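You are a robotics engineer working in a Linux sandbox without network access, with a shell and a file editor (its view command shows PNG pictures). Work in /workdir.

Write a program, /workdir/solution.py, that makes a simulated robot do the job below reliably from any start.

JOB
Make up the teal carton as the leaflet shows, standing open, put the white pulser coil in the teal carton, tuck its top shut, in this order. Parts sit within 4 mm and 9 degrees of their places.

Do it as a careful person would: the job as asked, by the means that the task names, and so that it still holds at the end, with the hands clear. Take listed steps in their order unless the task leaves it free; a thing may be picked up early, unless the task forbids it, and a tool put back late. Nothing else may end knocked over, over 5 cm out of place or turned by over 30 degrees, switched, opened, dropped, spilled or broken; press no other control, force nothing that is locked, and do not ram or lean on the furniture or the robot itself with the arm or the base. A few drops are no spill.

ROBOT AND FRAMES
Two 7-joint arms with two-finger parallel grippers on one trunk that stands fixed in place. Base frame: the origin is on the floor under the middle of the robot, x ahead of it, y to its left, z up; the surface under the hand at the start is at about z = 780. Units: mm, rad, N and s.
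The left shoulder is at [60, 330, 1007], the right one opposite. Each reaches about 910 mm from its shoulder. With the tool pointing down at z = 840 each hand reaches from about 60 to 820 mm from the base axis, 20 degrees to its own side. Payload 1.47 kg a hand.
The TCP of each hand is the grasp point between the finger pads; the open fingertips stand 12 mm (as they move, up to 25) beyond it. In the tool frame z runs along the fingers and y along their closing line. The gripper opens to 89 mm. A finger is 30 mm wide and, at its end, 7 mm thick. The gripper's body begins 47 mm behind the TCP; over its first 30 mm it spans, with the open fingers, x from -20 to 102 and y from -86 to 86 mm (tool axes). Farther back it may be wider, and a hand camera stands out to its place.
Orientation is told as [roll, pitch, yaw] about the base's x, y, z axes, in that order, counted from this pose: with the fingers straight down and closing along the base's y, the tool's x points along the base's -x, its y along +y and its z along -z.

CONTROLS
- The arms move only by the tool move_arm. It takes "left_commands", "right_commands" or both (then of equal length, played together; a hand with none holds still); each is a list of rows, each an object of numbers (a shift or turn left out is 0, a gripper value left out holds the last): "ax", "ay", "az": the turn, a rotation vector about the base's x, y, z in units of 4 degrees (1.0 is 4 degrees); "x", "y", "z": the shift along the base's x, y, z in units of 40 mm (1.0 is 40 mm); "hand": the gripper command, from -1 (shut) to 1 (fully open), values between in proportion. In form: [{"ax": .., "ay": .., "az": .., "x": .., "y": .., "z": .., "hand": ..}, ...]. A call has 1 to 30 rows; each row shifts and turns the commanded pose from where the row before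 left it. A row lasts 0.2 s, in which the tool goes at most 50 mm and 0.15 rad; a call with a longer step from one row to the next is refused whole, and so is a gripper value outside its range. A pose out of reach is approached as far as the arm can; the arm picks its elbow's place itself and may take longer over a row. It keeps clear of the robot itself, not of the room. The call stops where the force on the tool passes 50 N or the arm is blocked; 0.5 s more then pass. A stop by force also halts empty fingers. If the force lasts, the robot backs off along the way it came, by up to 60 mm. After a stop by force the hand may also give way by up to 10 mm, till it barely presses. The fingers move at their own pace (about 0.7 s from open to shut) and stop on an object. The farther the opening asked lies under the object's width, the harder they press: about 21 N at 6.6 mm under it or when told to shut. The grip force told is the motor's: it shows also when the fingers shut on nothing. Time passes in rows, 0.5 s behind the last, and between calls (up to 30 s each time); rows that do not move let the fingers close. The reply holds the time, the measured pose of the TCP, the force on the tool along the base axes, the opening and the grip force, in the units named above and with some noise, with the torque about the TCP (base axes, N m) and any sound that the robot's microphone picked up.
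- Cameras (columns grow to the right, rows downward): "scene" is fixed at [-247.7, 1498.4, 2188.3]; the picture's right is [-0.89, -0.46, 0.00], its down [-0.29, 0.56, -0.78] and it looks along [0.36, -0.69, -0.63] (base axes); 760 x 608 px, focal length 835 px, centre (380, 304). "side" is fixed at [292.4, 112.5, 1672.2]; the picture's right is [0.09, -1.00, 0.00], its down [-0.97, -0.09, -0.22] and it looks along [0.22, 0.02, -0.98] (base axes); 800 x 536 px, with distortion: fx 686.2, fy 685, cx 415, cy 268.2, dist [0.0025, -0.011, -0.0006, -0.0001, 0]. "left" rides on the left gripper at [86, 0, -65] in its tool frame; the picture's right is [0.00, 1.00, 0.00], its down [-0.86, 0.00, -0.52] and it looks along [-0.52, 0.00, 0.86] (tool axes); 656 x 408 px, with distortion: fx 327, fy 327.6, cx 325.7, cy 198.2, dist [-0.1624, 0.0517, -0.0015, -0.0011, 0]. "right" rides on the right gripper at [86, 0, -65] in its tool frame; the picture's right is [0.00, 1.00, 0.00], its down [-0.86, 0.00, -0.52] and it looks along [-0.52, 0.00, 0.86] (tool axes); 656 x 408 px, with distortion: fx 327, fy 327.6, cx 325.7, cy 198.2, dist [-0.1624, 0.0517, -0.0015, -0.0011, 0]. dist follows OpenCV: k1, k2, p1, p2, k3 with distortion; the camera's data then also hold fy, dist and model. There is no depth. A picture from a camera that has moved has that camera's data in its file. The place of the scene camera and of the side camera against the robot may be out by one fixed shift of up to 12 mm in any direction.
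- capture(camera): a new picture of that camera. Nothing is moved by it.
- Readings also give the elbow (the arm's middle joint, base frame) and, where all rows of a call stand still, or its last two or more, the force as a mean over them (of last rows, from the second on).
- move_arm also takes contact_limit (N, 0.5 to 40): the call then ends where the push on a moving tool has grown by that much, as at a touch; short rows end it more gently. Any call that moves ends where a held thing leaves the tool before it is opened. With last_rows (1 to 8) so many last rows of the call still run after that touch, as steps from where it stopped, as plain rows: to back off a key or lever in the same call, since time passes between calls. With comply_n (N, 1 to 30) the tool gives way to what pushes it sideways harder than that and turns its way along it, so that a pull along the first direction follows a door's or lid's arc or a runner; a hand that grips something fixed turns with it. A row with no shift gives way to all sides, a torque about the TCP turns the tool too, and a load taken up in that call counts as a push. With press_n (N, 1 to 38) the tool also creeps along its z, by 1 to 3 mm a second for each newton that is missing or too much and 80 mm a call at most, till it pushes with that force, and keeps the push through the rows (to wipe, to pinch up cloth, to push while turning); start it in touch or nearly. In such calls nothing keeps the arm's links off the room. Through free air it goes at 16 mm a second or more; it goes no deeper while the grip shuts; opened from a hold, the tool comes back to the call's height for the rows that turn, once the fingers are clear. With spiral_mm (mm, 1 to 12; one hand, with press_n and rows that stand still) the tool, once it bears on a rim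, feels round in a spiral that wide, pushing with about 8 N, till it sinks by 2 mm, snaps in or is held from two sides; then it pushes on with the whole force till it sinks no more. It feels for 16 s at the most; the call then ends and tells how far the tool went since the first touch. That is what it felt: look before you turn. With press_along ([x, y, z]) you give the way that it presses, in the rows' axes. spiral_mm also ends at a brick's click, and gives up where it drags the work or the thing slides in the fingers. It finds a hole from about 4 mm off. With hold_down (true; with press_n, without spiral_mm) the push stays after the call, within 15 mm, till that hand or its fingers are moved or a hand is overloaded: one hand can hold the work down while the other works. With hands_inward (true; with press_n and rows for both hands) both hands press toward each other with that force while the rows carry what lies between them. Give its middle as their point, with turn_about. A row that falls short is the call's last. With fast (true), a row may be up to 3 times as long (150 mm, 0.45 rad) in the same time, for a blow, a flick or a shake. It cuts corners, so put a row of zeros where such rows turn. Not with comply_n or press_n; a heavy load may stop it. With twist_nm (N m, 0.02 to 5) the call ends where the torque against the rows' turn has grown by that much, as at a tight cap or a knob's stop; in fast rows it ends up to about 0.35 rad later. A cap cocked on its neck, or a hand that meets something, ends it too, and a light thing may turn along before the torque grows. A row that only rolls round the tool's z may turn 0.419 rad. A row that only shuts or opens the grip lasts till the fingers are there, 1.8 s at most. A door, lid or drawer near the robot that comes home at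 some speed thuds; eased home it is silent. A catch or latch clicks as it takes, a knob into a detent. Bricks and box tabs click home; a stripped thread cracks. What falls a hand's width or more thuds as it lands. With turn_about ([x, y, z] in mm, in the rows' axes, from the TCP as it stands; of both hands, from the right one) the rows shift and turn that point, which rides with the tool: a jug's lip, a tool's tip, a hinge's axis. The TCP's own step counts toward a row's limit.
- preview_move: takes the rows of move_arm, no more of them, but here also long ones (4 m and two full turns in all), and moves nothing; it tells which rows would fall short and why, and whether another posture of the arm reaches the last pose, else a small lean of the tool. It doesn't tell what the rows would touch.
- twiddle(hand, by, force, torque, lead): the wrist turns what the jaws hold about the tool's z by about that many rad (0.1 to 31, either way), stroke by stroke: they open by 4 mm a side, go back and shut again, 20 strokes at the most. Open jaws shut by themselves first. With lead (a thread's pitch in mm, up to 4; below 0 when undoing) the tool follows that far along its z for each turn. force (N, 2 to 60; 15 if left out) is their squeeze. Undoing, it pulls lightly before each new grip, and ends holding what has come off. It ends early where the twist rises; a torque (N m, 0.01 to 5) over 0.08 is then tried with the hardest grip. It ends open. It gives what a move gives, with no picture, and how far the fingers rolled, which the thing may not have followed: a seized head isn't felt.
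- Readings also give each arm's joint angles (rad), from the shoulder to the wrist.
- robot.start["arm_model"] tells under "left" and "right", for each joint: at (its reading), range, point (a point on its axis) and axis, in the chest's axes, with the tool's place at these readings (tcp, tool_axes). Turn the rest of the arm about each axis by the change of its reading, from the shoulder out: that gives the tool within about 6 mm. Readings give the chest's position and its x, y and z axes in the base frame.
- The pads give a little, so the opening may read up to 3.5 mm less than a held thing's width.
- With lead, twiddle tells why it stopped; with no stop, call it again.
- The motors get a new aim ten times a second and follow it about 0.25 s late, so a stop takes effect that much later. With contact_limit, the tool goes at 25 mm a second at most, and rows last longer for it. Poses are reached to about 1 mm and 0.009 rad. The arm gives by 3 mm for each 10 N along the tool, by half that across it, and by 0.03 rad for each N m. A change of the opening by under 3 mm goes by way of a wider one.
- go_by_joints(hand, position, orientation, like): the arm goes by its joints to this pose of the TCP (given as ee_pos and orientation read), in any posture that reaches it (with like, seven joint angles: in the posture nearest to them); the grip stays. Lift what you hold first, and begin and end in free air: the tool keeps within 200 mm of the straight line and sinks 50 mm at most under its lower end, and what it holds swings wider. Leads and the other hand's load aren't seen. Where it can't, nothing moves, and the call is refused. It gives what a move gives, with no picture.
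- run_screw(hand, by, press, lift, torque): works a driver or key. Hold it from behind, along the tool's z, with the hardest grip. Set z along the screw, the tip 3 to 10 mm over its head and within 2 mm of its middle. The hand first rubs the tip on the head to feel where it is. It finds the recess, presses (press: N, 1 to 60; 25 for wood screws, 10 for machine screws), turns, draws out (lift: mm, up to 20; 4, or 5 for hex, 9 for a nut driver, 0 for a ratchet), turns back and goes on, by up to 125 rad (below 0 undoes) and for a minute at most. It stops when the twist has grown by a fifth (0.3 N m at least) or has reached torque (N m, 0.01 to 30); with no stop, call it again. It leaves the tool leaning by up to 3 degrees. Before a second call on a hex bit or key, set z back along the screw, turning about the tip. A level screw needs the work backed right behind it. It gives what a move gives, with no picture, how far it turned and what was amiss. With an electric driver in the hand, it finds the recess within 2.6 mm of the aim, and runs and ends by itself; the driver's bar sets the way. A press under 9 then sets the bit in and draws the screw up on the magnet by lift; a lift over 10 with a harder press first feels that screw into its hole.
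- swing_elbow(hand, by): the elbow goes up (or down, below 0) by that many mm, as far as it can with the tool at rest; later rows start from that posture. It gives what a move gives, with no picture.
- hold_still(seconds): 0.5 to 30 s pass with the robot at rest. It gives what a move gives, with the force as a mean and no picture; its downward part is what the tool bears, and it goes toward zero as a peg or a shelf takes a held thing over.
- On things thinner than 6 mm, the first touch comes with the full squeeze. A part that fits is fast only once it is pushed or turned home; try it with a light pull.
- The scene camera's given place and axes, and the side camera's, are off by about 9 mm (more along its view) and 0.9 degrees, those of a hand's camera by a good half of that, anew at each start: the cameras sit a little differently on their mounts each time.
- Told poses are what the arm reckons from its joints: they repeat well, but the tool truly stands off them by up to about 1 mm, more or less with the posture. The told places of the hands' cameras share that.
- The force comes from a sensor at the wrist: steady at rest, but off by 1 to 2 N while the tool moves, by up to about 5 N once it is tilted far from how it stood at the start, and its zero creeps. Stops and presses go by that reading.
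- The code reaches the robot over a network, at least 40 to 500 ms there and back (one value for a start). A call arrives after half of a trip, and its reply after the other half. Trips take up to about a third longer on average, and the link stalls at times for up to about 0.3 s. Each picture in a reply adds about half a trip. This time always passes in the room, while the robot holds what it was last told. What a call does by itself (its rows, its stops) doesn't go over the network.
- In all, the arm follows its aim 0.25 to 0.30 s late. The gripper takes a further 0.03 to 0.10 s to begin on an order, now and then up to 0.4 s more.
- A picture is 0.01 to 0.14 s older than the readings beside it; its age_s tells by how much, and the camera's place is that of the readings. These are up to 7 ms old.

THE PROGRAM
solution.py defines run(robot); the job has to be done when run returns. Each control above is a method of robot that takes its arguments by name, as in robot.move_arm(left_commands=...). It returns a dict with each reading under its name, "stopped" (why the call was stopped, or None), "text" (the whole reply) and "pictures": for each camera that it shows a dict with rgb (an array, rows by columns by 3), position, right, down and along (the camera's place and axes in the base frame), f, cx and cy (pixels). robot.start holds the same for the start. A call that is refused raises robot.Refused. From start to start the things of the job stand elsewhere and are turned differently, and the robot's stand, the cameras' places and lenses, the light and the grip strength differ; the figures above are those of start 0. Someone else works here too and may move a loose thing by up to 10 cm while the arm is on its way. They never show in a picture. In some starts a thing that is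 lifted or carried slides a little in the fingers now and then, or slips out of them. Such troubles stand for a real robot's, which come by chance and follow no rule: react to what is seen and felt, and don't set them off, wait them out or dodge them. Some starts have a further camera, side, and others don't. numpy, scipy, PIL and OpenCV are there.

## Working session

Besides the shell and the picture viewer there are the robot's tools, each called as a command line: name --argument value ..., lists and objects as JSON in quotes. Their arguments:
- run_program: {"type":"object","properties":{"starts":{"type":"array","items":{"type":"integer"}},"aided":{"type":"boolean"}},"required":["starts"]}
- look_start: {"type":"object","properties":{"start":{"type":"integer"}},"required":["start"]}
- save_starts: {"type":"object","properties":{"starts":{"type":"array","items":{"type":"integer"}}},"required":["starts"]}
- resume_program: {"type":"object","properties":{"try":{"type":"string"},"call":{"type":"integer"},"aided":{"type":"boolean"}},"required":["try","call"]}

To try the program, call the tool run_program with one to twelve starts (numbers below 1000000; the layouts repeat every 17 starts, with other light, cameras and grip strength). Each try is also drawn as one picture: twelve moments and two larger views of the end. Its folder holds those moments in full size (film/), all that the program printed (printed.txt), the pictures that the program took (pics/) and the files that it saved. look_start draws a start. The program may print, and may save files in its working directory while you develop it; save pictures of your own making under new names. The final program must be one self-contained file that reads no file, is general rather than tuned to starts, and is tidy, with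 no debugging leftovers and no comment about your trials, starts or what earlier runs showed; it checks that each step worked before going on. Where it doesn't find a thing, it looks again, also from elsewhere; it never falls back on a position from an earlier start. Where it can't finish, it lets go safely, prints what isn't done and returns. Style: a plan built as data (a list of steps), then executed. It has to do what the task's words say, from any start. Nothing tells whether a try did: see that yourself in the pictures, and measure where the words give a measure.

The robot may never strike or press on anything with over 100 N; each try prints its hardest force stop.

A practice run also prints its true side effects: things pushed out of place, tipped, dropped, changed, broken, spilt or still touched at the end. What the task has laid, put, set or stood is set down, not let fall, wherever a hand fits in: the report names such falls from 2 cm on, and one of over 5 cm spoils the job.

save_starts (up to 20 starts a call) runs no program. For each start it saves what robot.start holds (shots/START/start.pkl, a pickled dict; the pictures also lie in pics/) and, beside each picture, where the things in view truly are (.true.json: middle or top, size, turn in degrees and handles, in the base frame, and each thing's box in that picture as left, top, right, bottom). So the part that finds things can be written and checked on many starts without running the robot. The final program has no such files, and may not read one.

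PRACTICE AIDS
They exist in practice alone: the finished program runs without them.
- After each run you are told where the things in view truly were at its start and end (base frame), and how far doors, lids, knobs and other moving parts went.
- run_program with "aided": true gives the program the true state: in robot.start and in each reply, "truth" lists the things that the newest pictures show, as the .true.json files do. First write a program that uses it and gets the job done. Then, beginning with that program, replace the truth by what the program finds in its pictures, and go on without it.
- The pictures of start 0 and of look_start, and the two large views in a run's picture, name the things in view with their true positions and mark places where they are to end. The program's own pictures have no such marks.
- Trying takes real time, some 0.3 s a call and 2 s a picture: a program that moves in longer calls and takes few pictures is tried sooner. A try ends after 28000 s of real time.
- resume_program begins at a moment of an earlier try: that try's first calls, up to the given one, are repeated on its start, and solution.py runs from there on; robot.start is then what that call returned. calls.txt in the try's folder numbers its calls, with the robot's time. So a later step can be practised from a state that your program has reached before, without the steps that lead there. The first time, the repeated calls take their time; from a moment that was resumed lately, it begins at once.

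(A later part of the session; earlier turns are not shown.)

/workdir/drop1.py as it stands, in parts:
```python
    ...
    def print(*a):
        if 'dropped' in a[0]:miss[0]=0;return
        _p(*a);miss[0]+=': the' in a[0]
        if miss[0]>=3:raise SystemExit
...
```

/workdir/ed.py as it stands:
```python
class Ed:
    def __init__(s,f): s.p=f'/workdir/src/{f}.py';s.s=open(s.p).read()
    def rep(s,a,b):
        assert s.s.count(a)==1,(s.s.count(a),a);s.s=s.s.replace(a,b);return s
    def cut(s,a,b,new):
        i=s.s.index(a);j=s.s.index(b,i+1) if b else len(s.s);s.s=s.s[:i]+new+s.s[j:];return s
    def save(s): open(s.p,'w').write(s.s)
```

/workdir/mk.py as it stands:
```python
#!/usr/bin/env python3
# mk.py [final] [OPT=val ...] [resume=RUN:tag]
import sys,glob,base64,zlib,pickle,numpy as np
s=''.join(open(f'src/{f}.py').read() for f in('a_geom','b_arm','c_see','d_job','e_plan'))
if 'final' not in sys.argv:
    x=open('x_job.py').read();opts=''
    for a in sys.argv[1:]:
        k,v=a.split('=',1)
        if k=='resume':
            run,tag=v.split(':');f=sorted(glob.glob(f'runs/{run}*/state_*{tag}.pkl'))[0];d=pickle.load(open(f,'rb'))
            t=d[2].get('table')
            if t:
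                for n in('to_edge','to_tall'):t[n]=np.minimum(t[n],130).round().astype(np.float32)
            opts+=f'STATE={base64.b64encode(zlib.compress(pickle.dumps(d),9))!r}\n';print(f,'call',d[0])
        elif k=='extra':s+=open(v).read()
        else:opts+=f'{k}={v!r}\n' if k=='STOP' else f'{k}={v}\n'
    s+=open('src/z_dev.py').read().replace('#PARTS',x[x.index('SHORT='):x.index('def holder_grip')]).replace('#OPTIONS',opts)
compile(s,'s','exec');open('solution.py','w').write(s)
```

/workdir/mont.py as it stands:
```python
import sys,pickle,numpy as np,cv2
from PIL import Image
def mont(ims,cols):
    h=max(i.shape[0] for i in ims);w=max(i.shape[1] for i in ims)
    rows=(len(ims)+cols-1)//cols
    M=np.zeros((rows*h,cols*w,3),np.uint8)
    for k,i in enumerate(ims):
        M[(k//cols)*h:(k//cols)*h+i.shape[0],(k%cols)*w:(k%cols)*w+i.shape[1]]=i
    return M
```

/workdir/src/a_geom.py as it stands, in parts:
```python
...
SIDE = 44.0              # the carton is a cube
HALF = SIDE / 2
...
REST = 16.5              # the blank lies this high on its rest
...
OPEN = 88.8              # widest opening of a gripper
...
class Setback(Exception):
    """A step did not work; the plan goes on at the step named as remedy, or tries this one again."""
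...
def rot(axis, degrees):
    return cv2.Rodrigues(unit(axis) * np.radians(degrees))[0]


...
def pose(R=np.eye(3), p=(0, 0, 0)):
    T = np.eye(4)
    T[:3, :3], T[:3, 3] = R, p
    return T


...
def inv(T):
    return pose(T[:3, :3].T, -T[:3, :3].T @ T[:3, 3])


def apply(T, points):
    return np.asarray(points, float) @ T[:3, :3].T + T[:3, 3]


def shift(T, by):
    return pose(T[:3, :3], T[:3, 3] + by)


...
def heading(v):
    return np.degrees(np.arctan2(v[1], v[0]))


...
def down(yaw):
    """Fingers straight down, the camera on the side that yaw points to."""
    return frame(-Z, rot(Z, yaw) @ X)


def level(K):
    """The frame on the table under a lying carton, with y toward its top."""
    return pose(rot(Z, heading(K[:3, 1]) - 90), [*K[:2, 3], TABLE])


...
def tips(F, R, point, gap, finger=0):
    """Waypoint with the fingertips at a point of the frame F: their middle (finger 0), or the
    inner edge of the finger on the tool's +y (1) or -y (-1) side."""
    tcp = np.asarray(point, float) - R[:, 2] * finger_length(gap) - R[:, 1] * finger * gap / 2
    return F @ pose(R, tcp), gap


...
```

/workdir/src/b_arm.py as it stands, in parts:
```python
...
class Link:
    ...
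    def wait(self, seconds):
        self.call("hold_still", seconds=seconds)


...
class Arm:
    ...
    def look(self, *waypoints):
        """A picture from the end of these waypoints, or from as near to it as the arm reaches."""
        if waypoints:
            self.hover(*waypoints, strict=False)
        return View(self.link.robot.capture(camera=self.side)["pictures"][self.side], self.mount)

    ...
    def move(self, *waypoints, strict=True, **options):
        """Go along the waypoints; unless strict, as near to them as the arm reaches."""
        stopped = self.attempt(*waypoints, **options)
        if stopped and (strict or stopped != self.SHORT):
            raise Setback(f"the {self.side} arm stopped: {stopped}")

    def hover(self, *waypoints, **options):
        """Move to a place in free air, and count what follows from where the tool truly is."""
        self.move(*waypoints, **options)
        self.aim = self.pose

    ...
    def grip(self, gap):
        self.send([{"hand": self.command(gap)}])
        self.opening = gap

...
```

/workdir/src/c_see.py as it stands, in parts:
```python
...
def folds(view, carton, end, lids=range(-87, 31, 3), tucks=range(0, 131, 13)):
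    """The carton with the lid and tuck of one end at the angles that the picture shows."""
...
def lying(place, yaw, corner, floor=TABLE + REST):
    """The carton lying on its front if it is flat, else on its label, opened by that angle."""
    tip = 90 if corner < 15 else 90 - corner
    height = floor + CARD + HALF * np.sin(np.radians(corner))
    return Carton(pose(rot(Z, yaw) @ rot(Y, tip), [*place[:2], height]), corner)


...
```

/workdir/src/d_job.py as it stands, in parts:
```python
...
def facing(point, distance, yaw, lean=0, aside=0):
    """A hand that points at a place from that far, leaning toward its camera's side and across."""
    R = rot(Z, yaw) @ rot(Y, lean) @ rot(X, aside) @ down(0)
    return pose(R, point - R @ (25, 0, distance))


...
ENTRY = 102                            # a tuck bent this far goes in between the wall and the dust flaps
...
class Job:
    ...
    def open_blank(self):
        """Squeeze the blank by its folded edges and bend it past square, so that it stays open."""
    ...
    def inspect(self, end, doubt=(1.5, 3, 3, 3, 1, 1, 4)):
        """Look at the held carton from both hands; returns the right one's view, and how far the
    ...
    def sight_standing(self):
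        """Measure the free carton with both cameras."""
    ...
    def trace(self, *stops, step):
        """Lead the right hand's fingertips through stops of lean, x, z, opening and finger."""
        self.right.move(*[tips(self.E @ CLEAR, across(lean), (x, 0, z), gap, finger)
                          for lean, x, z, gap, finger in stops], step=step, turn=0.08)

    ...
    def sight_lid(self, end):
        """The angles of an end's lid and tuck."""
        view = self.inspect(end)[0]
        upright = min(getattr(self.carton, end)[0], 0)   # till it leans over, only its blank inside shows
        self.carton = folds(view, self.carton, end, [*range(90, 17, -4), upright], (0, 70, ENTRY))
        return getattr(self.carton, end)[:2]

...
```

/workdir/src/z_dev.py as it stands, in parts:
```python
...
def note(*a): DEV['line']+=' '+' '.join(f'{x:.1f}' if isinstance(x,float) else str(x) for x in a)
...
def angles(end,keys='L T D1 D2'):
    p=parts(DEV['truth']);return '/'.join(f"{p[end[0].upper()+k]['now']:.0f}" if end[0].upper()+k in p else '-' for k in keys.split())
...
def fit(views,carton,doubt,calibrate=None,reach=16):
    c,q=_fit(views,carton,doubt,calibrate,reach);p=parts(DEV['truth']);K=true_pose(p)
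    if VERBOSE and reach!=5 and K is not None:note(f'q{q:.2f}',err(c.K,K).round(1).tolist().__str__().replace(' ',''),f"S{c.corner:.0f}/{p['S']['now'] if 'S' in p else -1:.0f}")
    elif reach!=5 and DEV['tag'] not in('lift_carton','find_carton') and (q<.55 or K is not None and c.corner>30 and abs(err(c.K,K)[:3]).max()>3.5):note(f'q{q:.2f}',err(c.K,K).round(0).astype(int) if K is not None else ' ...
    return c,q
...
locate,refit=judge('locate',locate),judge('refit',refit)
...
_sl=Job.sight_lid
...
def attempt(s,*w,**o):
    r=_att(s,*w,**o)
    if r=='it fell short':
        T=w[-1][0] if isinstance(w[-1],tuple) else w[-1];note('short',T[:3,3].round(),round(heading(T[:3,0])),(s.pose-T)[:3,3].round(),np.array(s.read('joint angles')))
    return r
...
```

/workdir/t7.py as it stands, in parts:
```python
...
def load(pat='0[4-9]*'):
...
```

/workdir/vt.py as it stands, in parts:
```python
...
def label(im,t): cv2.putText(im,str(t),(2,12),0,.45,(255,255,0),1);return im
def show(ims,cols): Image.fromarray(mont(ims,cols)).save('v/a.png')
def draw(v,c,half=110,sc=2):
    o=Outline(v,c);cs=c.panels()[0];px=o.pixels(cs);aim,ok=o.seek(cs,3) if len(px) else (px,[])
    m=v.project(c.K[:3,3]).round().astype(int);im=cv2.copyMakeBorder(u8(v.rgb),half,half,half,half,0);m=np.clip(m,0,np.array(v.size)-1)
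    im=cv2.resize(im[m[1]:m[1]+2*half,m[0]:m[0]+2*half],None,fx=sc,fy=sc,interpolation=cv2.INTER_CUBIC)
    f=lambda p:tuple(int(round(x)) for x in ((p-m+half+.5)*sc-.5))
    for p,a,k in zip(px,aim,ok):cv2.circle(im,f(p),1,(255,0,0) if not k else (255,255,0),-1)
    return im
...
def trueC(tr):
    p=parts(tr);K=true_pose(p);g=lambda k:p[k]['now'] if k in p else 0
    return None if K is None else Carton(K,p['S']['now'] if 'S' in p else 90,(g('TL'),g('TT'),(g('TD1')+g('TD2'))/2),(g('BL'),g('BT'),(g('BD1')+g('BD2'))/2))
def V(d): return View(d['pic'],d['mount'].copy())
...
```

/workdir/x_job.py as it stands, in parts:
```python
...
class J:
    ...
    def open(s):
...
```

```bash
cd /workdir; cat t19.py; cat vt.py; ls runs | tail -12; cat runs/060_start14/printed.txt
```

```text
from vt import *
ims=[]
for f in sorted(glob.glob(f'runs/{sys.argv[1]}*/d_*.pkl')):
    n=int(os.path.basename(f)[2:6])
    if not int(sys.argv[2])<=n<=int(sys.argv[3]):continue
    d=pickle.load(open(f,'rb'));T=trueC(d['truth'])
    if not T:continue
    p=parts(d['truth']);g=lambda k:round(p[k]['now']) if k in p else None
    print(os.path.basename(f)[2:-4],'top',g('TL'),g('TT'),g('TD1'),g('TD2'),'S',g('S'),'grip',err(d['left']@inv(CARRY),T.K).round().astype(int) if np.linalg.norm((d['left']-T.K)[:3,3])<50 else T.K[:3,3].round())
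    ims.append(label(draw(V(d),T,110,1),n))
show(ims[:12],6)
# offline vision helpers
import json,glob,os,sys,time
from mont import *
for f in ('a_geom','b_arm','c_see','d_job'):exec(compile(open(f'/workdir/src/{f}.py').read(),f,'exec'))
np.set_printoptions(precision=1,suppress=True,linewidth=150)
src=open('/workdir/x_job.py').read();exec(src[src.index('SHORT='):src.index('def holder_grip')])
def shot(n,cam):
    d=pickle.load(open(f'shots/{n}/start.pkl','rb'));tr=[]
    for c in ('left','right','scene'):tr+=json.load(open(f'shots/{n}/pics/000_{c}.true.json'))['things']
    return View(d['pictures'][cam],np.zeros(6)),tr
def saved(run,tag):
    o=[]
    for f in sorted(glob.glob(f'runs/{run}*/d_*_{tag}.pkl')):
        d=pickle.load(open(f,'rb'));d['name']=f[5:].replace('/d_',' ').replace('_start',':')[:-4];o.append(d)
    return o
def trueW(tr):
    g=parts(tr)['G'];R=rot(Z,g['yaw']+180);p=np.array(g['top'])+R@[-22,20.55,0];p[2]=TABLE;return pose(R,p)
def u8(im): 
    im=np.clip(im,0,255).astype(np.uint8);return np.ascontiguousarray(np.dstack([im]*3) if im.ndim==2 else im)
def label(im,t): cv2.putText(im,str(t),(2,12),0,.45,(255,255,0),1);return im
def show(ims,cols): Image.fromarray(mont(ims,cols)).save('v/a.png')
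def draw(v,c,half=110,sc=2):
    o=Outline(v,c);cs=c.panels()[0];px=o.pixels(cs);aim,ok=o.seek(cs,3) if len(px) else (px,[])
    m=v.project(c.K[:3,3]).round().astype(int);im=cv2.copyMakeBorder(u8(v.rgb),half,half,half,half,0);m=np.clip(m,0,np.array(v.size)-1)
    im=cv2.resize(im[m[1]:m[1]+2*half,m[0]:m[0]+2*half],None,fx=sc,fy=sc,interpolation=cv2.INTER_CUBIC)
    f=lambda p:tuple(int(round(x)) for x in ((p-m+half+.5)*sc-.5))
    for p,a,k in zip(px,aim,ok):cv2.circle(im,f(p),1,(255,0,0) if not k else (255,255,0),-1)
    return im
def err(K,T): D=inv(T)@K;return np.r_[D[:3,3],np.degrees(rotvec(D[:3,:3]))]
def trueC(tr):
    p=parts(tr);K=true_pose(p);g=lambda k:p[k]['now'] if k in p else 0
    return None if K is None else Carton(K,p['S']['now'] if 'S' in p else 90,(g('TL'),g('TT'),(g('TD1')+g('TD2'))/2),(g('BL'),g('BT'),(g('BD1')+g('BD2'))/2))
def V(d): return View(d['pic'],d['mount'].copy())
def C(d): return Carton(**d['carton'])
054_start10
054_start12
054_start14
054_start2
055_start2
056_start2
057_start2
058_start2
059_start2
060_start0
060_start14
060_start2
2 survey: spot [ 527. -178.] 23 mount [-2.1  1.3  0.2] coil err [-1.3  0.3]
45 lift_carton: refit 0.98 k3 S24 tilt-0 [0,1,0,0,0,0]
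lift the carton: the carton does not lie open
52 find_blank: q0.54 [  7  41 -17  89   0   0] q0.42 [ 7  8 -1  6  0  0] q0.52 [ 7  3 -1  6  0  0]
find the blank: the flat carton is not in sight
67 find_blank: q0.54 [ 7 -1  6 -3  0  0] q0.40 [ 7  8 -1  6  0  0]
find the blank: the flat carton is not in sight
82 find_blank: q0.54 [ 7 -1  5 -3  0  0] q0.42 [ 7  8 -1  6  0  0]
find the blank: the flat carton is not in sight
97 find_blank: q0.54 [ 7 -1  5 -3  0  0] q0.37 [ 7  8 -1  6  0  0]
find the blank: the flat carton is not in sight
Not done: find the blank, measure the blank, open the blank, lift the carton, square the carton, crease the bottom tuck, fold the bottom dust flaps, tuck the bottom shut, turn the carton over, crease the top tuck, lay the top lid back, widen the opening, stand the carton, pick up the coil, put the coil in, steady the carton, fold the top dust flaps, tuck the top shut, let go
calls 111 t 172
```

```bash
cd /workdir && grep -n "open_blank" -B1 -A1 runs/060_start14/calls.txt | head; ls runs/060_start14 | head -80; sed -n 20,45p runs/060_start14/calls.txt | cut -c1-200
```

```text
calls.txt
d_0006_survey.pkl
d_0008_survey.pkl
d_0010_survey.pkl
d_0016_survey.pkl
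d_0018_survey.pkl
d_0020_survey.pkl
d_0026_sight_blank.pkl
d_0028_sight_blank.pkl
d_0030_sight_blank.pkl
d_0032_sight_blank.pkl
d_0034_open_blank.pkl
d_0036_open_blank.pkl
d_0047_lift_carton.pkl
d_0049_lift_carton.pkl
d_0058_find_blank.pkl
d_0060_find_blank.pkl
d_0062_find_blank.pkl
d_0064_find_blank.pkl
d_0073_find_blank.pkl
d_0075_find_blank.pkl
d_0077_find_blank.pkl
d_0079_find_blank.pkl
d_0088_find_blank.pkl
d_0090_find_blank.pkl
d_0092_find_blank.pkl
d_0094_find_blank.pkl
d_0103_find_blank.pkl
d_0105_find_blank.pkl
d_0107_find_blank.pkl
d_0109_find_blank.pkl
film
film.png
log.pkl
pics
printed.txt
solution.py
state_0000_find_blank.pkl
state_0002_survey.pkl
state_0022_sight_blank.pkl
state_0032_open_blank.pkl
state_0045_lift_carton.pkl
state_0052_find_blank.pkl
state_0067_find_blank.pkl
state_0082_find_blank.pkl
state_0097_find_blank.pkl
20 34.3 s capture
21 36.0 s move_arm
22 37.9 s go_by_joints
23 38.9 s move_arm
24 39.9 s go_by_joints
25 42.7 s move_arm
26 42.9 s capture
27 46.3 s move_arm
28 46.5 s capture
29 49.9 s move_arm
30 50.2 s capture
31 52.2 s move_arm
32 52.5 s capture
33 54.8 s move_arm
34 55.1 s capture
35 57.5 s move_arm
36 57.7 s capture
37 60.9 s move_arm
38 62.1 s move_arm
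39 63.6 s move_arm
40 64.6 s move_arm
41 65.8 s move_arm
42 67.5 s hold_still
43 70.8 s move_arm
44 72.6 s hold_still
45 73.9 s move_arm
```

```bash
cd /workdir && cat > t23.py <<'E'
import pickle,sys,numpy as np,glob
np.set_printoptions(precision=1,suppress=True,linewidth=170)
run,lo,hi=sys.argv[1],int(sys.argv[2]),int(sys.argv[3]);side=sys.argv[4] if len(sys.argv)>4 else 'left'
for c,tag,n,k,o in pickle.load(open(glob.glob(f'runs/{run}*/log.pkl')[0],'rb')):
    if lo<=c<=hi and n!='capture':print(c,tag,n[:4],np.array(o[side+'_ee_pos']),'gap',o[side+'_finger_gap'],'g',o[side+'_grip_force'],'F',np.array(o[side+'_contact_force']),o.get('stopped') or '',(o.get('sound') or ''))
E
python3 t23.py 060_start14 37 45; python3 t23.py 060_start2 37 45; python3 t23.py 060_start0 37 45; cat x_job.py | sed -n '/SHORT=/,/def holder_grip/p'
```

```text
37 open_blank move [578.5  49.2 799.2] gap 88.7 g 0.0 F [-0.2 -0.1 -0.4]  
38 open_blank move [578.8  49.1 800.1] gap 88.4 g 20.2 F [-0.7  0.6  2.1]  
39 open_blank move [597.6  53.5 851.4] gap 36.7 g 0.0 F [-0.4  0.4 -0.8] stopped in row 2 (left hand): the held thing left the tool; the commanded pose is now the measured one 
40 open_blank move [598.4  54.  851.8] gap 36.7 g 0.1 F [-0.5  0.8 -0.6]  
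41 open_blank move [588.1  51.6 847. ] gap 36.7 g 0.0 F [ 0.3  0.4 -0.1]  
42 open_blank hold [588.   51.2 846.8] gap 36.7 g 0.1 F [0.2 0.4 0. ]  
43 open_blank move [587.9  51.2 830.5] gap 75.5 g 0.0 F [-0.1  0.4 -0.3]  
44 open_blank hold [587.9  51.3 830.5] gap 75.5 g 0.0 F [-0.2  0.5 -0.4]  
45 open_blank move [588.3  51.9 875.2] gap 75.5 g 0.1 F [-0.3  1.   0.4]  
37 open_blank move [516.5 127.2 800. ] gap 88.8 g 0.0 F [0.2 0.  0.1]  
38 open_blank move [517.3 127.1 802. ] gap 87.5 g 27.3 F [-1.2  0.4  4. ]  
39 open_blank move [535.3 120.6 852.2] gap 36.7 g 0.0 F [ 0.4 -0.4  0.1]  
40 open_blank move [525.8 123.8 847.4] gap 36.7 g 0.1 F [ 0.1 -0.4 -0.1] stopped in row 2 (left hand): the held thing left the tool; the commanded pose is now the measured one 
41 open_blank move [524.8 123.6 846.7] gap 36.7 g 0.1 F [-0.1 -0.5  0.1]  
42 open_blank hold [525.2 123.8 846.9] gap 36.7 g 0.1 F [-0.1 -0.2 -0.1]  
43 open_blank move [525.3 123.4 830.4] gap 75.9 g 0.0 F [-0.4 -0.2  0. ]  
44 open_blank hold [525.3 123.5 830.4] gap 75.9 g 0.1 F [-0.1 -0.2 -0.1]  
45 open_blank move [525.  123.9 875.6] gap 75.9 g 0.0 F [-0.1 -0.4 -0.2]  
37 open_blank move [581.7 207.2 800. ] gap 88.8 g 0.1 F [-0.4 -0.4  0.4]  
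38 open_blank move [581.8 207.3 801.1] gap 87.6 g 20.7 F [-0.4  0.   2.5]  
39 open_blank move [600.  212.8 851.3] gap 37.2 g 0.2 F [ 0.  -0.2 -0.1]  
40 open_blank move [589.7 210.5 846.1] gap 37.2 g 0.0 F [ 0.  -0.2  0. ] stopped in row 2 (left hand): the held thing left the tool; the commanded pose is now the measured one 
41 open_blank move [590.1 209.5 847.1] gap 37.2 g 0.1 F [-0.4 -0.3  0.1]  
42 open_blank hold [590.2 209.5 847.1] gap 37.2 g 0.1 F [-0.3 -0.3  0.3]  
43 open_blank move [590.6 208.8 829.7] gap 75.6 g 0.1 F [-0.1 -0.3 -0.1]  
44 open_blank hold [590.6 208.7 829.8] gap 75.6 g 0.0 F [-0.2 -0.3  0. ]  
45 open_blank move [590.2 209.4 875.3] gap 75.6 g 0.1 F [-0.2 -0.4 -0.1]  
SHORT={'side panel':'S','top lid':'TL','top tuck':'TT','bottom lid':'BL','bottom tuck':'BT','bottom label-side dust flap':'BD2','bottom far-side dust flap':'BD1','top label-side dust flap':'TD2','top far-side dust flap':'TD1','white pulser coil':'coil','blank rest':'rest'}
def parts(T):
    o={}
    for t in T or []:
        n=SHORT.get(t['name'])
        if t['name']=='teal carton':n='C' if 'centre' in t else 'G'
        if n:o[n]=t
    return o
def true_pose(p):
    S=np.radians(p['S']['now'] if 'S' in p else 90);s,c=22*np.sin(S),22*np.cos(S)
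    KP={'BL':(s,-22.5,c),'TL':(-s,22.5,-c),'BD1':(0,-21.55,22),'BD2':(0,-21.55,-22),'TD1':(0,21.55,22),'TD2':(0,21.55,-22)}
    n=[k for k in KP if k in p]
    if len(n)<3:return None
    A=np.array([KP[k] for k in n],float);B=np.array([p[k]['pivot'] for k in n],float)
    A2=list(A-A.mean(0));B2=list(B-B.mean(0))
    R=Rotation.align_vectors(B2,A2)[0].as_matrix()
    for k in n:
        ax=np.array(p[k]['axis']);m=Z if k[1]=='L' else np.array([s,0,c])/22
        A2.append(m*60);B2.append(ax*60*np.sign(ax@R@m))
    R=Rotation.align_vectors(B2,A2)[0].as_matrix()
    return pose(R,B.mean(0)-R@A.mean(0))
def holder_grip(pitch,tip):
```

```bash
cd /workdir && cp -r src src_060
cat > e1.py <<'E'
from ed import Ed
e=Ed('d_job')
e.rep('''(yaw, 12), (yaw, -15))])
''','''(yaw, 12), (yaw, -15))])
        self.rest = level(self.carton.K)
''')
e.cut('    def open_blank(self):','        quarter = self.carton.quarter\n','''    def open_blank(self):
        """Squeeze the blank by its folded edges and bend it past square, so that it stays open."""
        arm, R, blank = self.left, down(90), self.carton
        diagonal = blank.K[:3, :3] @ rot(Y, blank.corner / 2) @ Z
        slope = np.degrees(np.arctan(diagonal[2] / (diagonal @ level(blank.K)[:3, 0])))
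        edge, height = SIDE * np.cos(np.radians(blank.corner / 2)), REST + HALF * np.sin(np.radians(blank.corner))
        D = level(blank.K) @ pose(rot(Y, -slope), height * Z)   # x runs from one folded edge to the other
        if blank.K[2, 3] < D[2, 3] - 7:
            raise Setback("the flat carton has fallen off its rest", "find the carton")

        def near_finger(out, z, lean):
            return tips(D, rot(Y, -lean) @ R, (-edge - out, 0, z), OPEN, -1)

        def both(x, z, lean, gap, F=self.rest):
            leaning = rot(Y, -lean) @ R
            return tips(F, leaning, np.array([x, 0, z]) + 10.5 * leaning[:, 2], gap)

        arm.hover(near_finger(7, 70, 15), near_finger(5, 19, 15))
        for last in (False, True):
            seen, share = fit([arm.look()], blank, (1, 4, 4, 3, 1, 1, 3, 3))
            if share < 0.4 or np.linalg.norm((seen.K - blank.K)[:3, 3]) > 4:
                raise Setback("the flat carton has moved", "find the blank" if blank.corner < 12 else "find the carton")
            if not last:
                arm.move(near_finger(3.5, -13, 15), step=5, contact_limit=3)
        arm.move(near_finger(-4.5, -13, 15), near_finger(-4.5, -13, 6.5), near_finger(-4.5, -11, 0.5), step=5, turn=0.03)
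        arm.grip(37)
        arm.attempt(both(1, 41, 7, 37, level(blank.K)), both(24, 58, 12, 37), step=35, turn=0.19, fast=True)
        arm.attempt(both(18.8, 54.6, 22, 37), step=10)
        self.link.wait(1)
        arm.move(both(19, 50, 22, 48), both(17, 46, 20, 58), both(14, 44, 12, 68), both(14, 44, 0, 76),
                 step=10, turn=0.05)
        self.link.wait(1)
        self.carton = lying(apply(self.rest, (14, 0, 0)), heading(self.rest[:3, 0]), 90)
        arm.hover(shift(arm.aim, 45 * Z))

    def lift_carton(self):
        """Take the lying carton by its upright walls and bring it to the station, bottom up."""
        arm, believed = self.left, self.carton
        place, yaw = believed.K[:3, 3], heading(believed.K[:3, 1])
        views = [arm.look((facing(place, 95, yaw, 10, aside), 76)) for aside in (-28, 0)]
        self.carton, share = refit(views, believed)
        if share < 0.45:
            raise Setback("the carton does not lie where it was", "find the carton")
        if self.carton.corner < 50:
            raise Setback("the carton has folded flat again", "open the blank")
''')
e.rep('''        self.trace((-4, -74, 58, 86, -1), step=25)
        self.right.grip(86)
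        self.trace((-4, -74, -2, 86, -1), step=10)
        self.trace((-3, -63.8, 2.5, 79, -1), (-2, -60.5, 11, 79, -1), (0, -54.5, 19, 71, -1),
''','''        self.trace((-9, -74, 58, 86, -1), step=25)
        self.right.grip(86)
        self.trace((-9, -74, -8, 86, -1), step=10)
        self.trace((-9, -63.5, -7.5, 79, -1), (-5, -62.8, 1, 79, -1), (-2, -60, 11, 79, -1), (0, -54.5, 19, 71, -1),
''')
e.rep('''"""Carry the standing carton to its spot by its top, and hold it there; lift it if the top is not creased yet."""''','''"""Carry the standing carton to its spot and hold it there, or over it if the lid is yet to be laid back."""''')
e.rep('''        """Measure the free carton with both cameras."""''','''        """Measure the free carton with both cameras; returns the view from above."""''')
e.rep('''            raise Setback("the carton does not stand where it was put", "find the carton")
        self.carton = carton
''','''            raise Setback("the carton does not stand where it was put", "find the carton")
        self.carton = carton
        return views[1]
''')
e.cut('    def sight_lid(self, end):','    def bring_lid_over','''    def sight_lid(self, end, view=None):
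        """Tells whether an end is tucked shut, and notes the angles of its lid and tuck."""
        view = view or self.inspect(end)[0]
        upright = min(getattr(self.carton, end)[0], 0)   # till it leans over, only its blank inside shows
        self.carton = folds(view, self.carton, end, [*range(90, 17, -4), upright], (0, 70, ENTRY))
        lid, tuck, _ = getattr(self.carton, end)
        return lid > 84 and tuck > 45

''')
e.rep('''        lid, _ = self.sight_lid(end)
        if lid < 70:''','''        self.sight_lid(end)
        lid = getattr(self.carton, end)[0]
        if lid < 70:''')
e.rep('''        lid, tuck = self.sight_lid(end)
        if lid < 84 or tuck < 45:
''','''        if not self.sight_lid(end):
''')
e.rep('''        self.sight_standing()
        self.right.hover(shift(self.right.aim, 60 * Z))
''','''        if not self.sight_lid("top", self.sight_standing()):
            raise Setback("the top has sprung open", "steady the carton")
        self.right.hover(shift(self.right.aim, 60 * Z))
''')
e.save()
Ed('c_see').rep('else (0, -20, -40, 20):','else (0, -20, -40, -65, 20):').rep('else (62, 90, 118):','else (25, 62, 90, 118):').save()
Ed('e_plan').rep('Job.push_flaps),','Job.push_flaps, lasting=True),').rep('''Job.tuck, ("top",), lasting=True),''','''Job.tuck, ("top",)),''').save()
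Ed('z_dev').rep('''def sight_lid(s,end):
    a=_sl(s,end);note(f"lid{a[0]:.0f}({angles(end,'L')})");return a''','''def sight_lid(s,end,*v):
    a=_sl(s,end,*v);note(f"lid{getattr(s.carton,end)[0]:.0f}({angles(end,'L')})");return a''').save()
E
python3 e1.py && grep -n "self.rest" src/d_job.py
```

```text
44:        self.rest = self.table = self.coil = self.spot = self.station = None
99:        self.rest = level(self.carton.K)
109:        rest = apply(self.rest, [(x, 0, PIN_TOP) for x in (-25, 0, 25)])
170:        rest = apply(self.rest, [(x, y, 0) for x in (-40, 0, 45) for y in (-22, 22)])
186:            cost += 0.03 * np.linalg.norm(places - self.rest[:3, 3], axis=1) + 0.1 * abs(yaw - 12)
199:        self.rest = level(self.carton.K)
214:        def both(x, z, lean, gap, F=self.rest):
233:        self.carton = lying(apply(self.rest, (14, 0, 0)), heading(self.rest[:3, 0]), 90)
```

```bash
cd /workdir && cat > e1.py <<'E'
from ed import Ed
Ed('d_job').rep("arm.attempt(both(1, 41, 7, 37, level(blank.K)), both(24, 58, 12, 37), step=35, turn=0.19, fast=True)","arm.attempt(both(1, 22, 8, 78, D)[0], both(24, 58, 12, 37), step=35, turn=0.145)").save()
E
python3 e1.py && ./mk.py resume=060_start14:lift_carton STOP=square
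```

```text
runs/060_start14/state_0045_lift_carton.pkl call 45
```

resume_program --try "060_start14" --call 45 --aided true

```text
start 14: the program ran to its end; ended at 269 s after 129 calls; force stops 0; side effects: teal carton is still touched; teal carton  side is still touched; teal carton  back is still touched; teal carton  side b is still touched; picture: runs/061_start14/film.png
truly, at the start (base frame, mm): white pulser coil middle [573.0, -77.0, 790.0], turned 130.0 degrees; teal carton top [600.0, 33.0, 819.0], turned -166.0 degrees; top tuck middle [536.0, 113.0, 802.0], turned to 0.0 degrees (shut 90.0, open 0.0); top lid middle [542.0, 86.0, 802.0], turned to 0.0 degrees (shut 90.0, open 0.0); top far-side dust flap middle [587.0, 84.0, 800.0], turned to 0.0 degrees (shut 90.0, open 0.0); carton panel middle [553.0, 43.0, 802.0], turned to 6.0 degrees (shut 0.0, open 90.0); side panel middle [553.0, 43.0, 799.0], turned to 6.0 degrees (shut 0.0, open 90.0); back box flap middle [565.0, -344.0, 915.0], turned to -18.0 degrees (shut 90.0, open -18.0); carton panel middle [596.0, 53.0, 800.0], turned to 6.0 degrees (shut 0.0, open 90.0); bottom label-side dust flap middle [559.0, 11.0, 799.0], turned to -0.0 degrees (shut 90.0, open 0.0); blank rest middle [577.0, 48.0, 789.0], turned -76.0 degrees; left box flap middle [456.0, -430.0, 912.0], turned to -18.0 degrees (shut 90.0, open -18.0); bottom far-side dust flap middle [604.0, 22.0, 799.0], turned to 0.0 degrees (shut 90.0, open 0.0); sealed carton middle [495.0, -383.0, 850.0], turned 0.0 degrees; bottom lid middle [606.0, 10.0, 796.0], turned to -0.0 degrees (shut 90.0, open 0.0); bottom tuck middle [613.0, -17.0, 796.0], turned to -0.0 degrees (shut 90.0, open 0.0)
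truly, at the end (base frame, mm): white pulser coil middle [573.0, -77.0, 790.0], turned 130.0 degrees; carton panel middle [382.0, 401.0, 1100.0], turned to -0.0 degrees (shut 0.0, open 90.0); carton panel middle [382.0, 357.0, 1099.0], turned to -0.0 degrees (shut 0.0, open 90.0); bottom label-side dust flap middle [350.0, 403.0, 1101.0], turned to -0.2 degrees (shut 90.0, open 0.0); bottom far-side dust flap middle [349.0, 357.0, 1100.0], turned to -0.2 degrees (shut 90.0, open 0.0); top far-side dust flap middle [414.0, 358.0, 1097.0], turned to 0.2 degrees (shut 90.0, open 0.0); bottom lid middle [337.0, 358.0, 1099.0], turned to -3.9 degrees (shut 90.0, open 0.0); top lid middle [426.0, 401.0, 1096.0], turned to 5.4 degrees (shut 90.0, open 0.0); bottom tuck middle [310.0, 358.0, 1099.0], turned to 6.2 degrees (shut 90.0, open 0.0); top tuck middle [454.0, 401.0, 1091.0], turned to 0.6 degrees (shut 90.0, open 0.0); left box flap middle [456.0, -430.0, 912.0], turned to -18.0 degrees (shut 90.0, open -18.0); back box flap middle [565.0, -344.0, 915.0], turned to -18.0 degrees (shut 90.0, open -18.0); sealed carton middle [495.0, -383.0, 850.0], turned 0.0 degrees; sealed carton middle [495.0, -430.0, 850.0], turned 0.0 degrees; sealed carton middle [542.0, -430.0, 850.0], turned 0.0 degrees; sealed carton middle [495.0, -476.0, 850.0], turned 0.0 degrees
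truly, parts that move: top tuck turns from 90 (shut) to 0 (open) degrees: 0 at the start, 0 to 0.6 on the way, 0.6 at the end; top lid turns from 90 (shut) to 0 (open) degrees: 0 at the start, 0 to 5.4 on the way, 5.4 at the end; top far-side dust flap turns from 90 (shut) to 0 (open) degrees: 0 at the start, 0 to 0.2 on the way, 0.2 at the end; carton panel turns from 0 (shut) to 90 (open) degrees: 6 at the start, 6 to 6 on the way, 6 at the end; side panel turns from 0 (shut) to 90 (open) degrees: 6 at the start, -0 to 40.1 on the way, -0 at the end; back box flap turns from 90 (shut) to -18 (open) degrees: -18 at the start, -18 to -18 on the way, -18 at the end; carton panel turns from 0 (shut) to 90 (open) degrees: 6 at the start, 6 to 6 on the way, 6 at the end; bottom label-side dust flap turns from 90 (shut) to 0 (open) degrees: -0 at the start, -0.2 to -0 on the way, -0.2 at the end
45 lift_carton: refit 0.98 k3 S24 tilt-0 [-1,1,0,0,0,0]
lift the carton: the carton has folded flat again
lift the carton: the carton has folded flat again
72 open_blank: short [635.  61. 798.] 85 [ 7. -6. 20.] [ 0.5  0.9 -0.1  1.1  0.1  1.3  1.8]
open the blank: the left arm stopped: it fell short
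80 open_blank: short [648.  55. 865.] 84 [ -6.   7. -19.] [ 0.4  1.  -0.1  0.8  0.1  1.6  1.8] short [635.  61. 798.] 85 [ 0. -2.  8.] [ 0.5  0.9 -0.1  1.1  0.1  1.3  1.8]
open the blank: the left arm stopped: it fell short
88 open_blank: short [ 399. -298. 1382.] 0 [ -1.   0. -28.] [ 0.1  0.2  0.   0.4 -0.   2.5  0.1] short [645.  58. 855.] 85 [-0.  2. -9.] [ 0.4  1.  -0.1  0.8  0.1  1.6  1.8]
100 lift_carton: refit 0.20 k0 S0 tilt-13 [90,5,-35,6,-18,17]
lift the carton: the carton does not lie where it was
107 find_carton: short [ 400. -298. 1423.] 0 [ -1.  -0. -70.] [ 0.1  0.2  0.   0.4 -0.   2.5  0.1]
find the carton: the carton is not in sight
find the carton: the carton is not in sight
find the carton: the carton is not in sight
find the carton: the carton is not in sight
Not done: lift the carton, square the carton, crease the bottom tuck, fold the bottom dust flaps, tuck the bottom shut, turn the carton over, crease the top tuck, lay the top lid back, widen the opening, stand the carton, pick up the coil, put the coil in, steady the carton, fold the top dust flaps, tuck the top shut, let go
calls 174 t 268
```

```bash
cd /workdir && python3 t23.py 061_start14 45 100 | cut -c1-150; cat > t24.py <<'E'
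from vt import *
run=sys.argv[1];ims=[]
st=pickle.load(open(sorted(glob.glob(f'runs/{run}*/state_*lift_carton.pkl'))[0],'rb'));rest=st[2]['rest']
for f in sorted(glob.glob(f'runs/{run}*/d_*.pkl')):
    n=int(os.path.basename(f)[2:6])
    if not int(sys.argv[2])<=n<=int(sys.argv[3]):continue
    d=pickle.load(open(f,'rb'));T=trueC(d['truth'])
    if not T:continue
    K=inv(rest)@T.K
    print(os.path.basename(f)[2:-4],'S',round(T.corner),'k',T.quarter,K[:3,3],'yaw',round(heading(K[:3,1])-90),'diag',K[:3,:3]@rot(Y,T.corner/2)@Z*10)
    ims.append(label(draw(V(d),T,170,1),n))
show(ims[:12],4)
E
python3 t24.py 061_start14 45 106
```

```text
46 lift_carton move [547.   30.7 905.6] gap 75.5 g 0.0 F [-0.2  0.3  0.1]  
48 lift_carton move [589.6  43.3 916.5] gap 75.5 g 0.1 F [-0.7  0.8  0.4]  
50 lift_carton move [589.9  43.7 916.6] gap 75.5 g 0.1 F [-0.8  0.6  0.1]  
51 lift_carton move [589.9  43.7 916.6] gap 75.5 g 0.0 F [-0.9  0.8  0.1]  
52 lift_carton move [588.8  52.6 966.1] gap 75.5 g 0.1 F [-1.1  0.8 -0.2]  
53 open_blank move [613.6  61.7 848.9] gap 88.7 g 0.0 F [-0.4  0.3  0.6]  
55 open_blank move [607.   62.1 816.2] gap 88.7 g 0.1 F [-0.2  0.1  0. ]  
57 open_blank move [616.6  61.8 808. ] gap 88.7 g 0.0 F [-7.2  2.3  5. ]  
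58 open_blank move [619.8  61.2 817.2] gap 59.8 g 19.6 F [-10.5   3.8  27. ]  
59 open_blank move [610.5  58.2 836.3] gap 36.7 g 0.1 F [-0.7 -0.1  1.7] stopped in row 4 (left hand): the held thing left the tool; the commanded pos
60 open_blank move [593.6  54.7 849.3] gap 36.7 g 0.1 F [-0.4  0.6 -0.5]  
61 open_blank move [586.9  53.4 846.1] gap 36.7 g 0.0 F [-0.1  0.4 -0.2]  
62 open_blank hold [586.6  52.1 845.8] gap 36.7 g 0.1 F [-0.1  0.3 -0.4]  
63 open_blank move [587.   52.2 828.5] gap 76.2 g 0.1 F [-0.4  0.6 -0.3]  
64 open_blank hold [587.   52.3 828.4] gap 76.2 g 0.0 F [-0.4  0.5 -0.4]  
65 open_blank move [585.6  53.  872.9] gap 76.2 g 0.0 F [-0.4  0.6 -0.3]  
66 lift_carton move [546.9  31.6 906.3] gap 76.2 g 0.1 F [-0.5  0.2 -0.1]  
68 lift_carton move [589.1  43.1 916.6] gap 76.2 g 0.1 F [-0.7  0.5 -0.1]  
70 lift_carton move [589.2  43.1 916.7] gap 76.2 g 0.2 F [-1.1  0.4 -0.2]  
71 lift_carton move [589.2  43.2 916.7] gap 76.2 g 0.1 F [-0.8  0.5 -0.1]  
72 lift_carton move [586.5  52.4 966.1] gap 76.2 g 0.0 F [-0.9  0.7 -0.2]  
73 open_blank move [631.2  60.6 840.3] gap 88.4 g 0.2 F [-0.8  0.5 -0.1]  
75 open_blank move [625.3  61.1 810.1] gap 88.4 g 0.1 F [-1.3  0.9  1. ]  
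77 open_blank move [641.5  55.  817.5] gap 88.7 g 0.6 F [-20.2   4.9  16.3]  
78 open_blank move [640.4  55.7 816.1] gap 88.7 g 1.1 F [-12.7   1.8  20.7]  
79 open_blank move [640.4  55.7 816. ] gap 88.7 g 0.6 F [-12.5   1.4  20.7]  
80 open_blank move [642.1  61.8 846.1] gap 88.4 g 0.0 F [-0.8  0.9 -0.7]  
81 open_blank move [631.1  61.  841.4] gap 88.4 g 0.0 F [-0.2  0.3 -0.3]  
83 open_blank move [625.1  61.5 808.3] gap 88.4 g 0.3 F [-0.6  0.5  0. ]  
85 open_blank move [635.3  58.3 805.6] gap 88.7 g 0.9 F [-16.2   4.1  13.1]  
86 open_blank move [635.4  58.3 805.6] gap 88.7 g 0.9 F [-15.8   3.8  13. ]  
87 open_blank move [635.4  58.3 805.6] gap 88.7 g 1.3 F [-15.3   4.1  12.6]  
88 open_blank move [644.5  59.9 845.9] gap 88.4 g 0.1 F [-0.3  0.8  0. ]  
89 open_blank move [631.7  60.5 841.1] gap 88.4 g 0.1 F [ 0.1  0.8 -0.3]  
91 open_blank move [625.6  62.1 809. ] gap 88.4 g 0.1 F [-0.4  0.2  0. ]  
93 open_blank move [634.6  59.6 802.8] gap 88.1 g 0.0 F [-16.4   3.6  10.4]  
94 open_blank move [635.2  59.6 803.4] gap 88.1 g 20.1 F [-17.4   5.1  11.2]  
95 open_blank move [594.3  53.5 851.7] gap 88.1 g 19.6 F [-0.7  0.4 -0.8]  
96 open_blank move [586.9  51.7 847.9] gap 88.1 g 20.4 F [-0.2  1.  -0.1]  
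97 open_blank hold [587.   51.8 847.7] gap 88.1 g 20.0 F [ 0.2  0.4 -0.2]  
98 open_blank move [587.5  52.1 830.5] gap 88.1 g 19.9 F [-0.7  0.7 -0.4]  
99 open_blank hold [587.4  52.3 830.5] gap 88.1 g 19.7 F [-0.6  0.6 -0.5]  
100 open_blank move [586.7  52.3 874.9] gap 88.1 g 19.8 F [-0.9  0.3 -0.9]  
0047_lift_carton S 24 k 3 [39.6  3.4 26. ] yaw -14 diag [ 9.5 -2.4 -2.1]
0049_lift_carton S 24 k 3 [39.6  3.4 26. ] yaw -14 diag [ 9.5 -2.4 -2.1]
0054_open_blank S 24 k 3 [39.6  3.4 26. ] yaw -14 diag [ 9.5 -2.4 -2.1]
0056_open_blank S 24 k 3 [39.6  3.4 26. ] yaw -14 diag [ 9.5 -2.4 -2.1]
0067_lift_carton S 0 k 0 [59.  -1.8 13. ] yaw -18 diag [ 9.1 -3.2 -2.5]
0069_lift_carton S 0 k 0 [59.  -1.8 13. ] yaw -18 diag [ 9.1 -3.2 -2.5]
0074_open_blank S 0 k 0 [59.  -1.8 13. ] yaw -18 diag [ 9.1 -3.2 -2.5]
0076_open_blank S 0 k 0 [59.  -1.8 13. ] yaw -18 diag [ 9.1 -3.2 -2.5]
0082_open_blank S 0 k 0 [59.  -1.8 12.7] yaw -18 diag [ 9.2 -3.2 -2.3]
0084_open_blank S 0 k 0 [59.  -1.8 12.7] yaw -18 diag [ 9.2 -3.2 -2.3]
0090_open_blank S 0 k 0 [60.4 -2.1 12.5] yaw -19 diag [ 9.2 -3.3 -2.3]
0092_open_blank S 0 k 0 [60.4 -2.1 12.5] yaw -19 diag [ 9.2 -3.3 -2.3]
0102_lift_carton S 0 k 0 [-24.8 -10.7 116.5] yaw -2 diag [9.  0.7 4.3]
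0104_lift_carton S 0 k 0 [ 15.2  -9.5 125.5] yaw -1 diag [10.  -0.2 -0.3]
```

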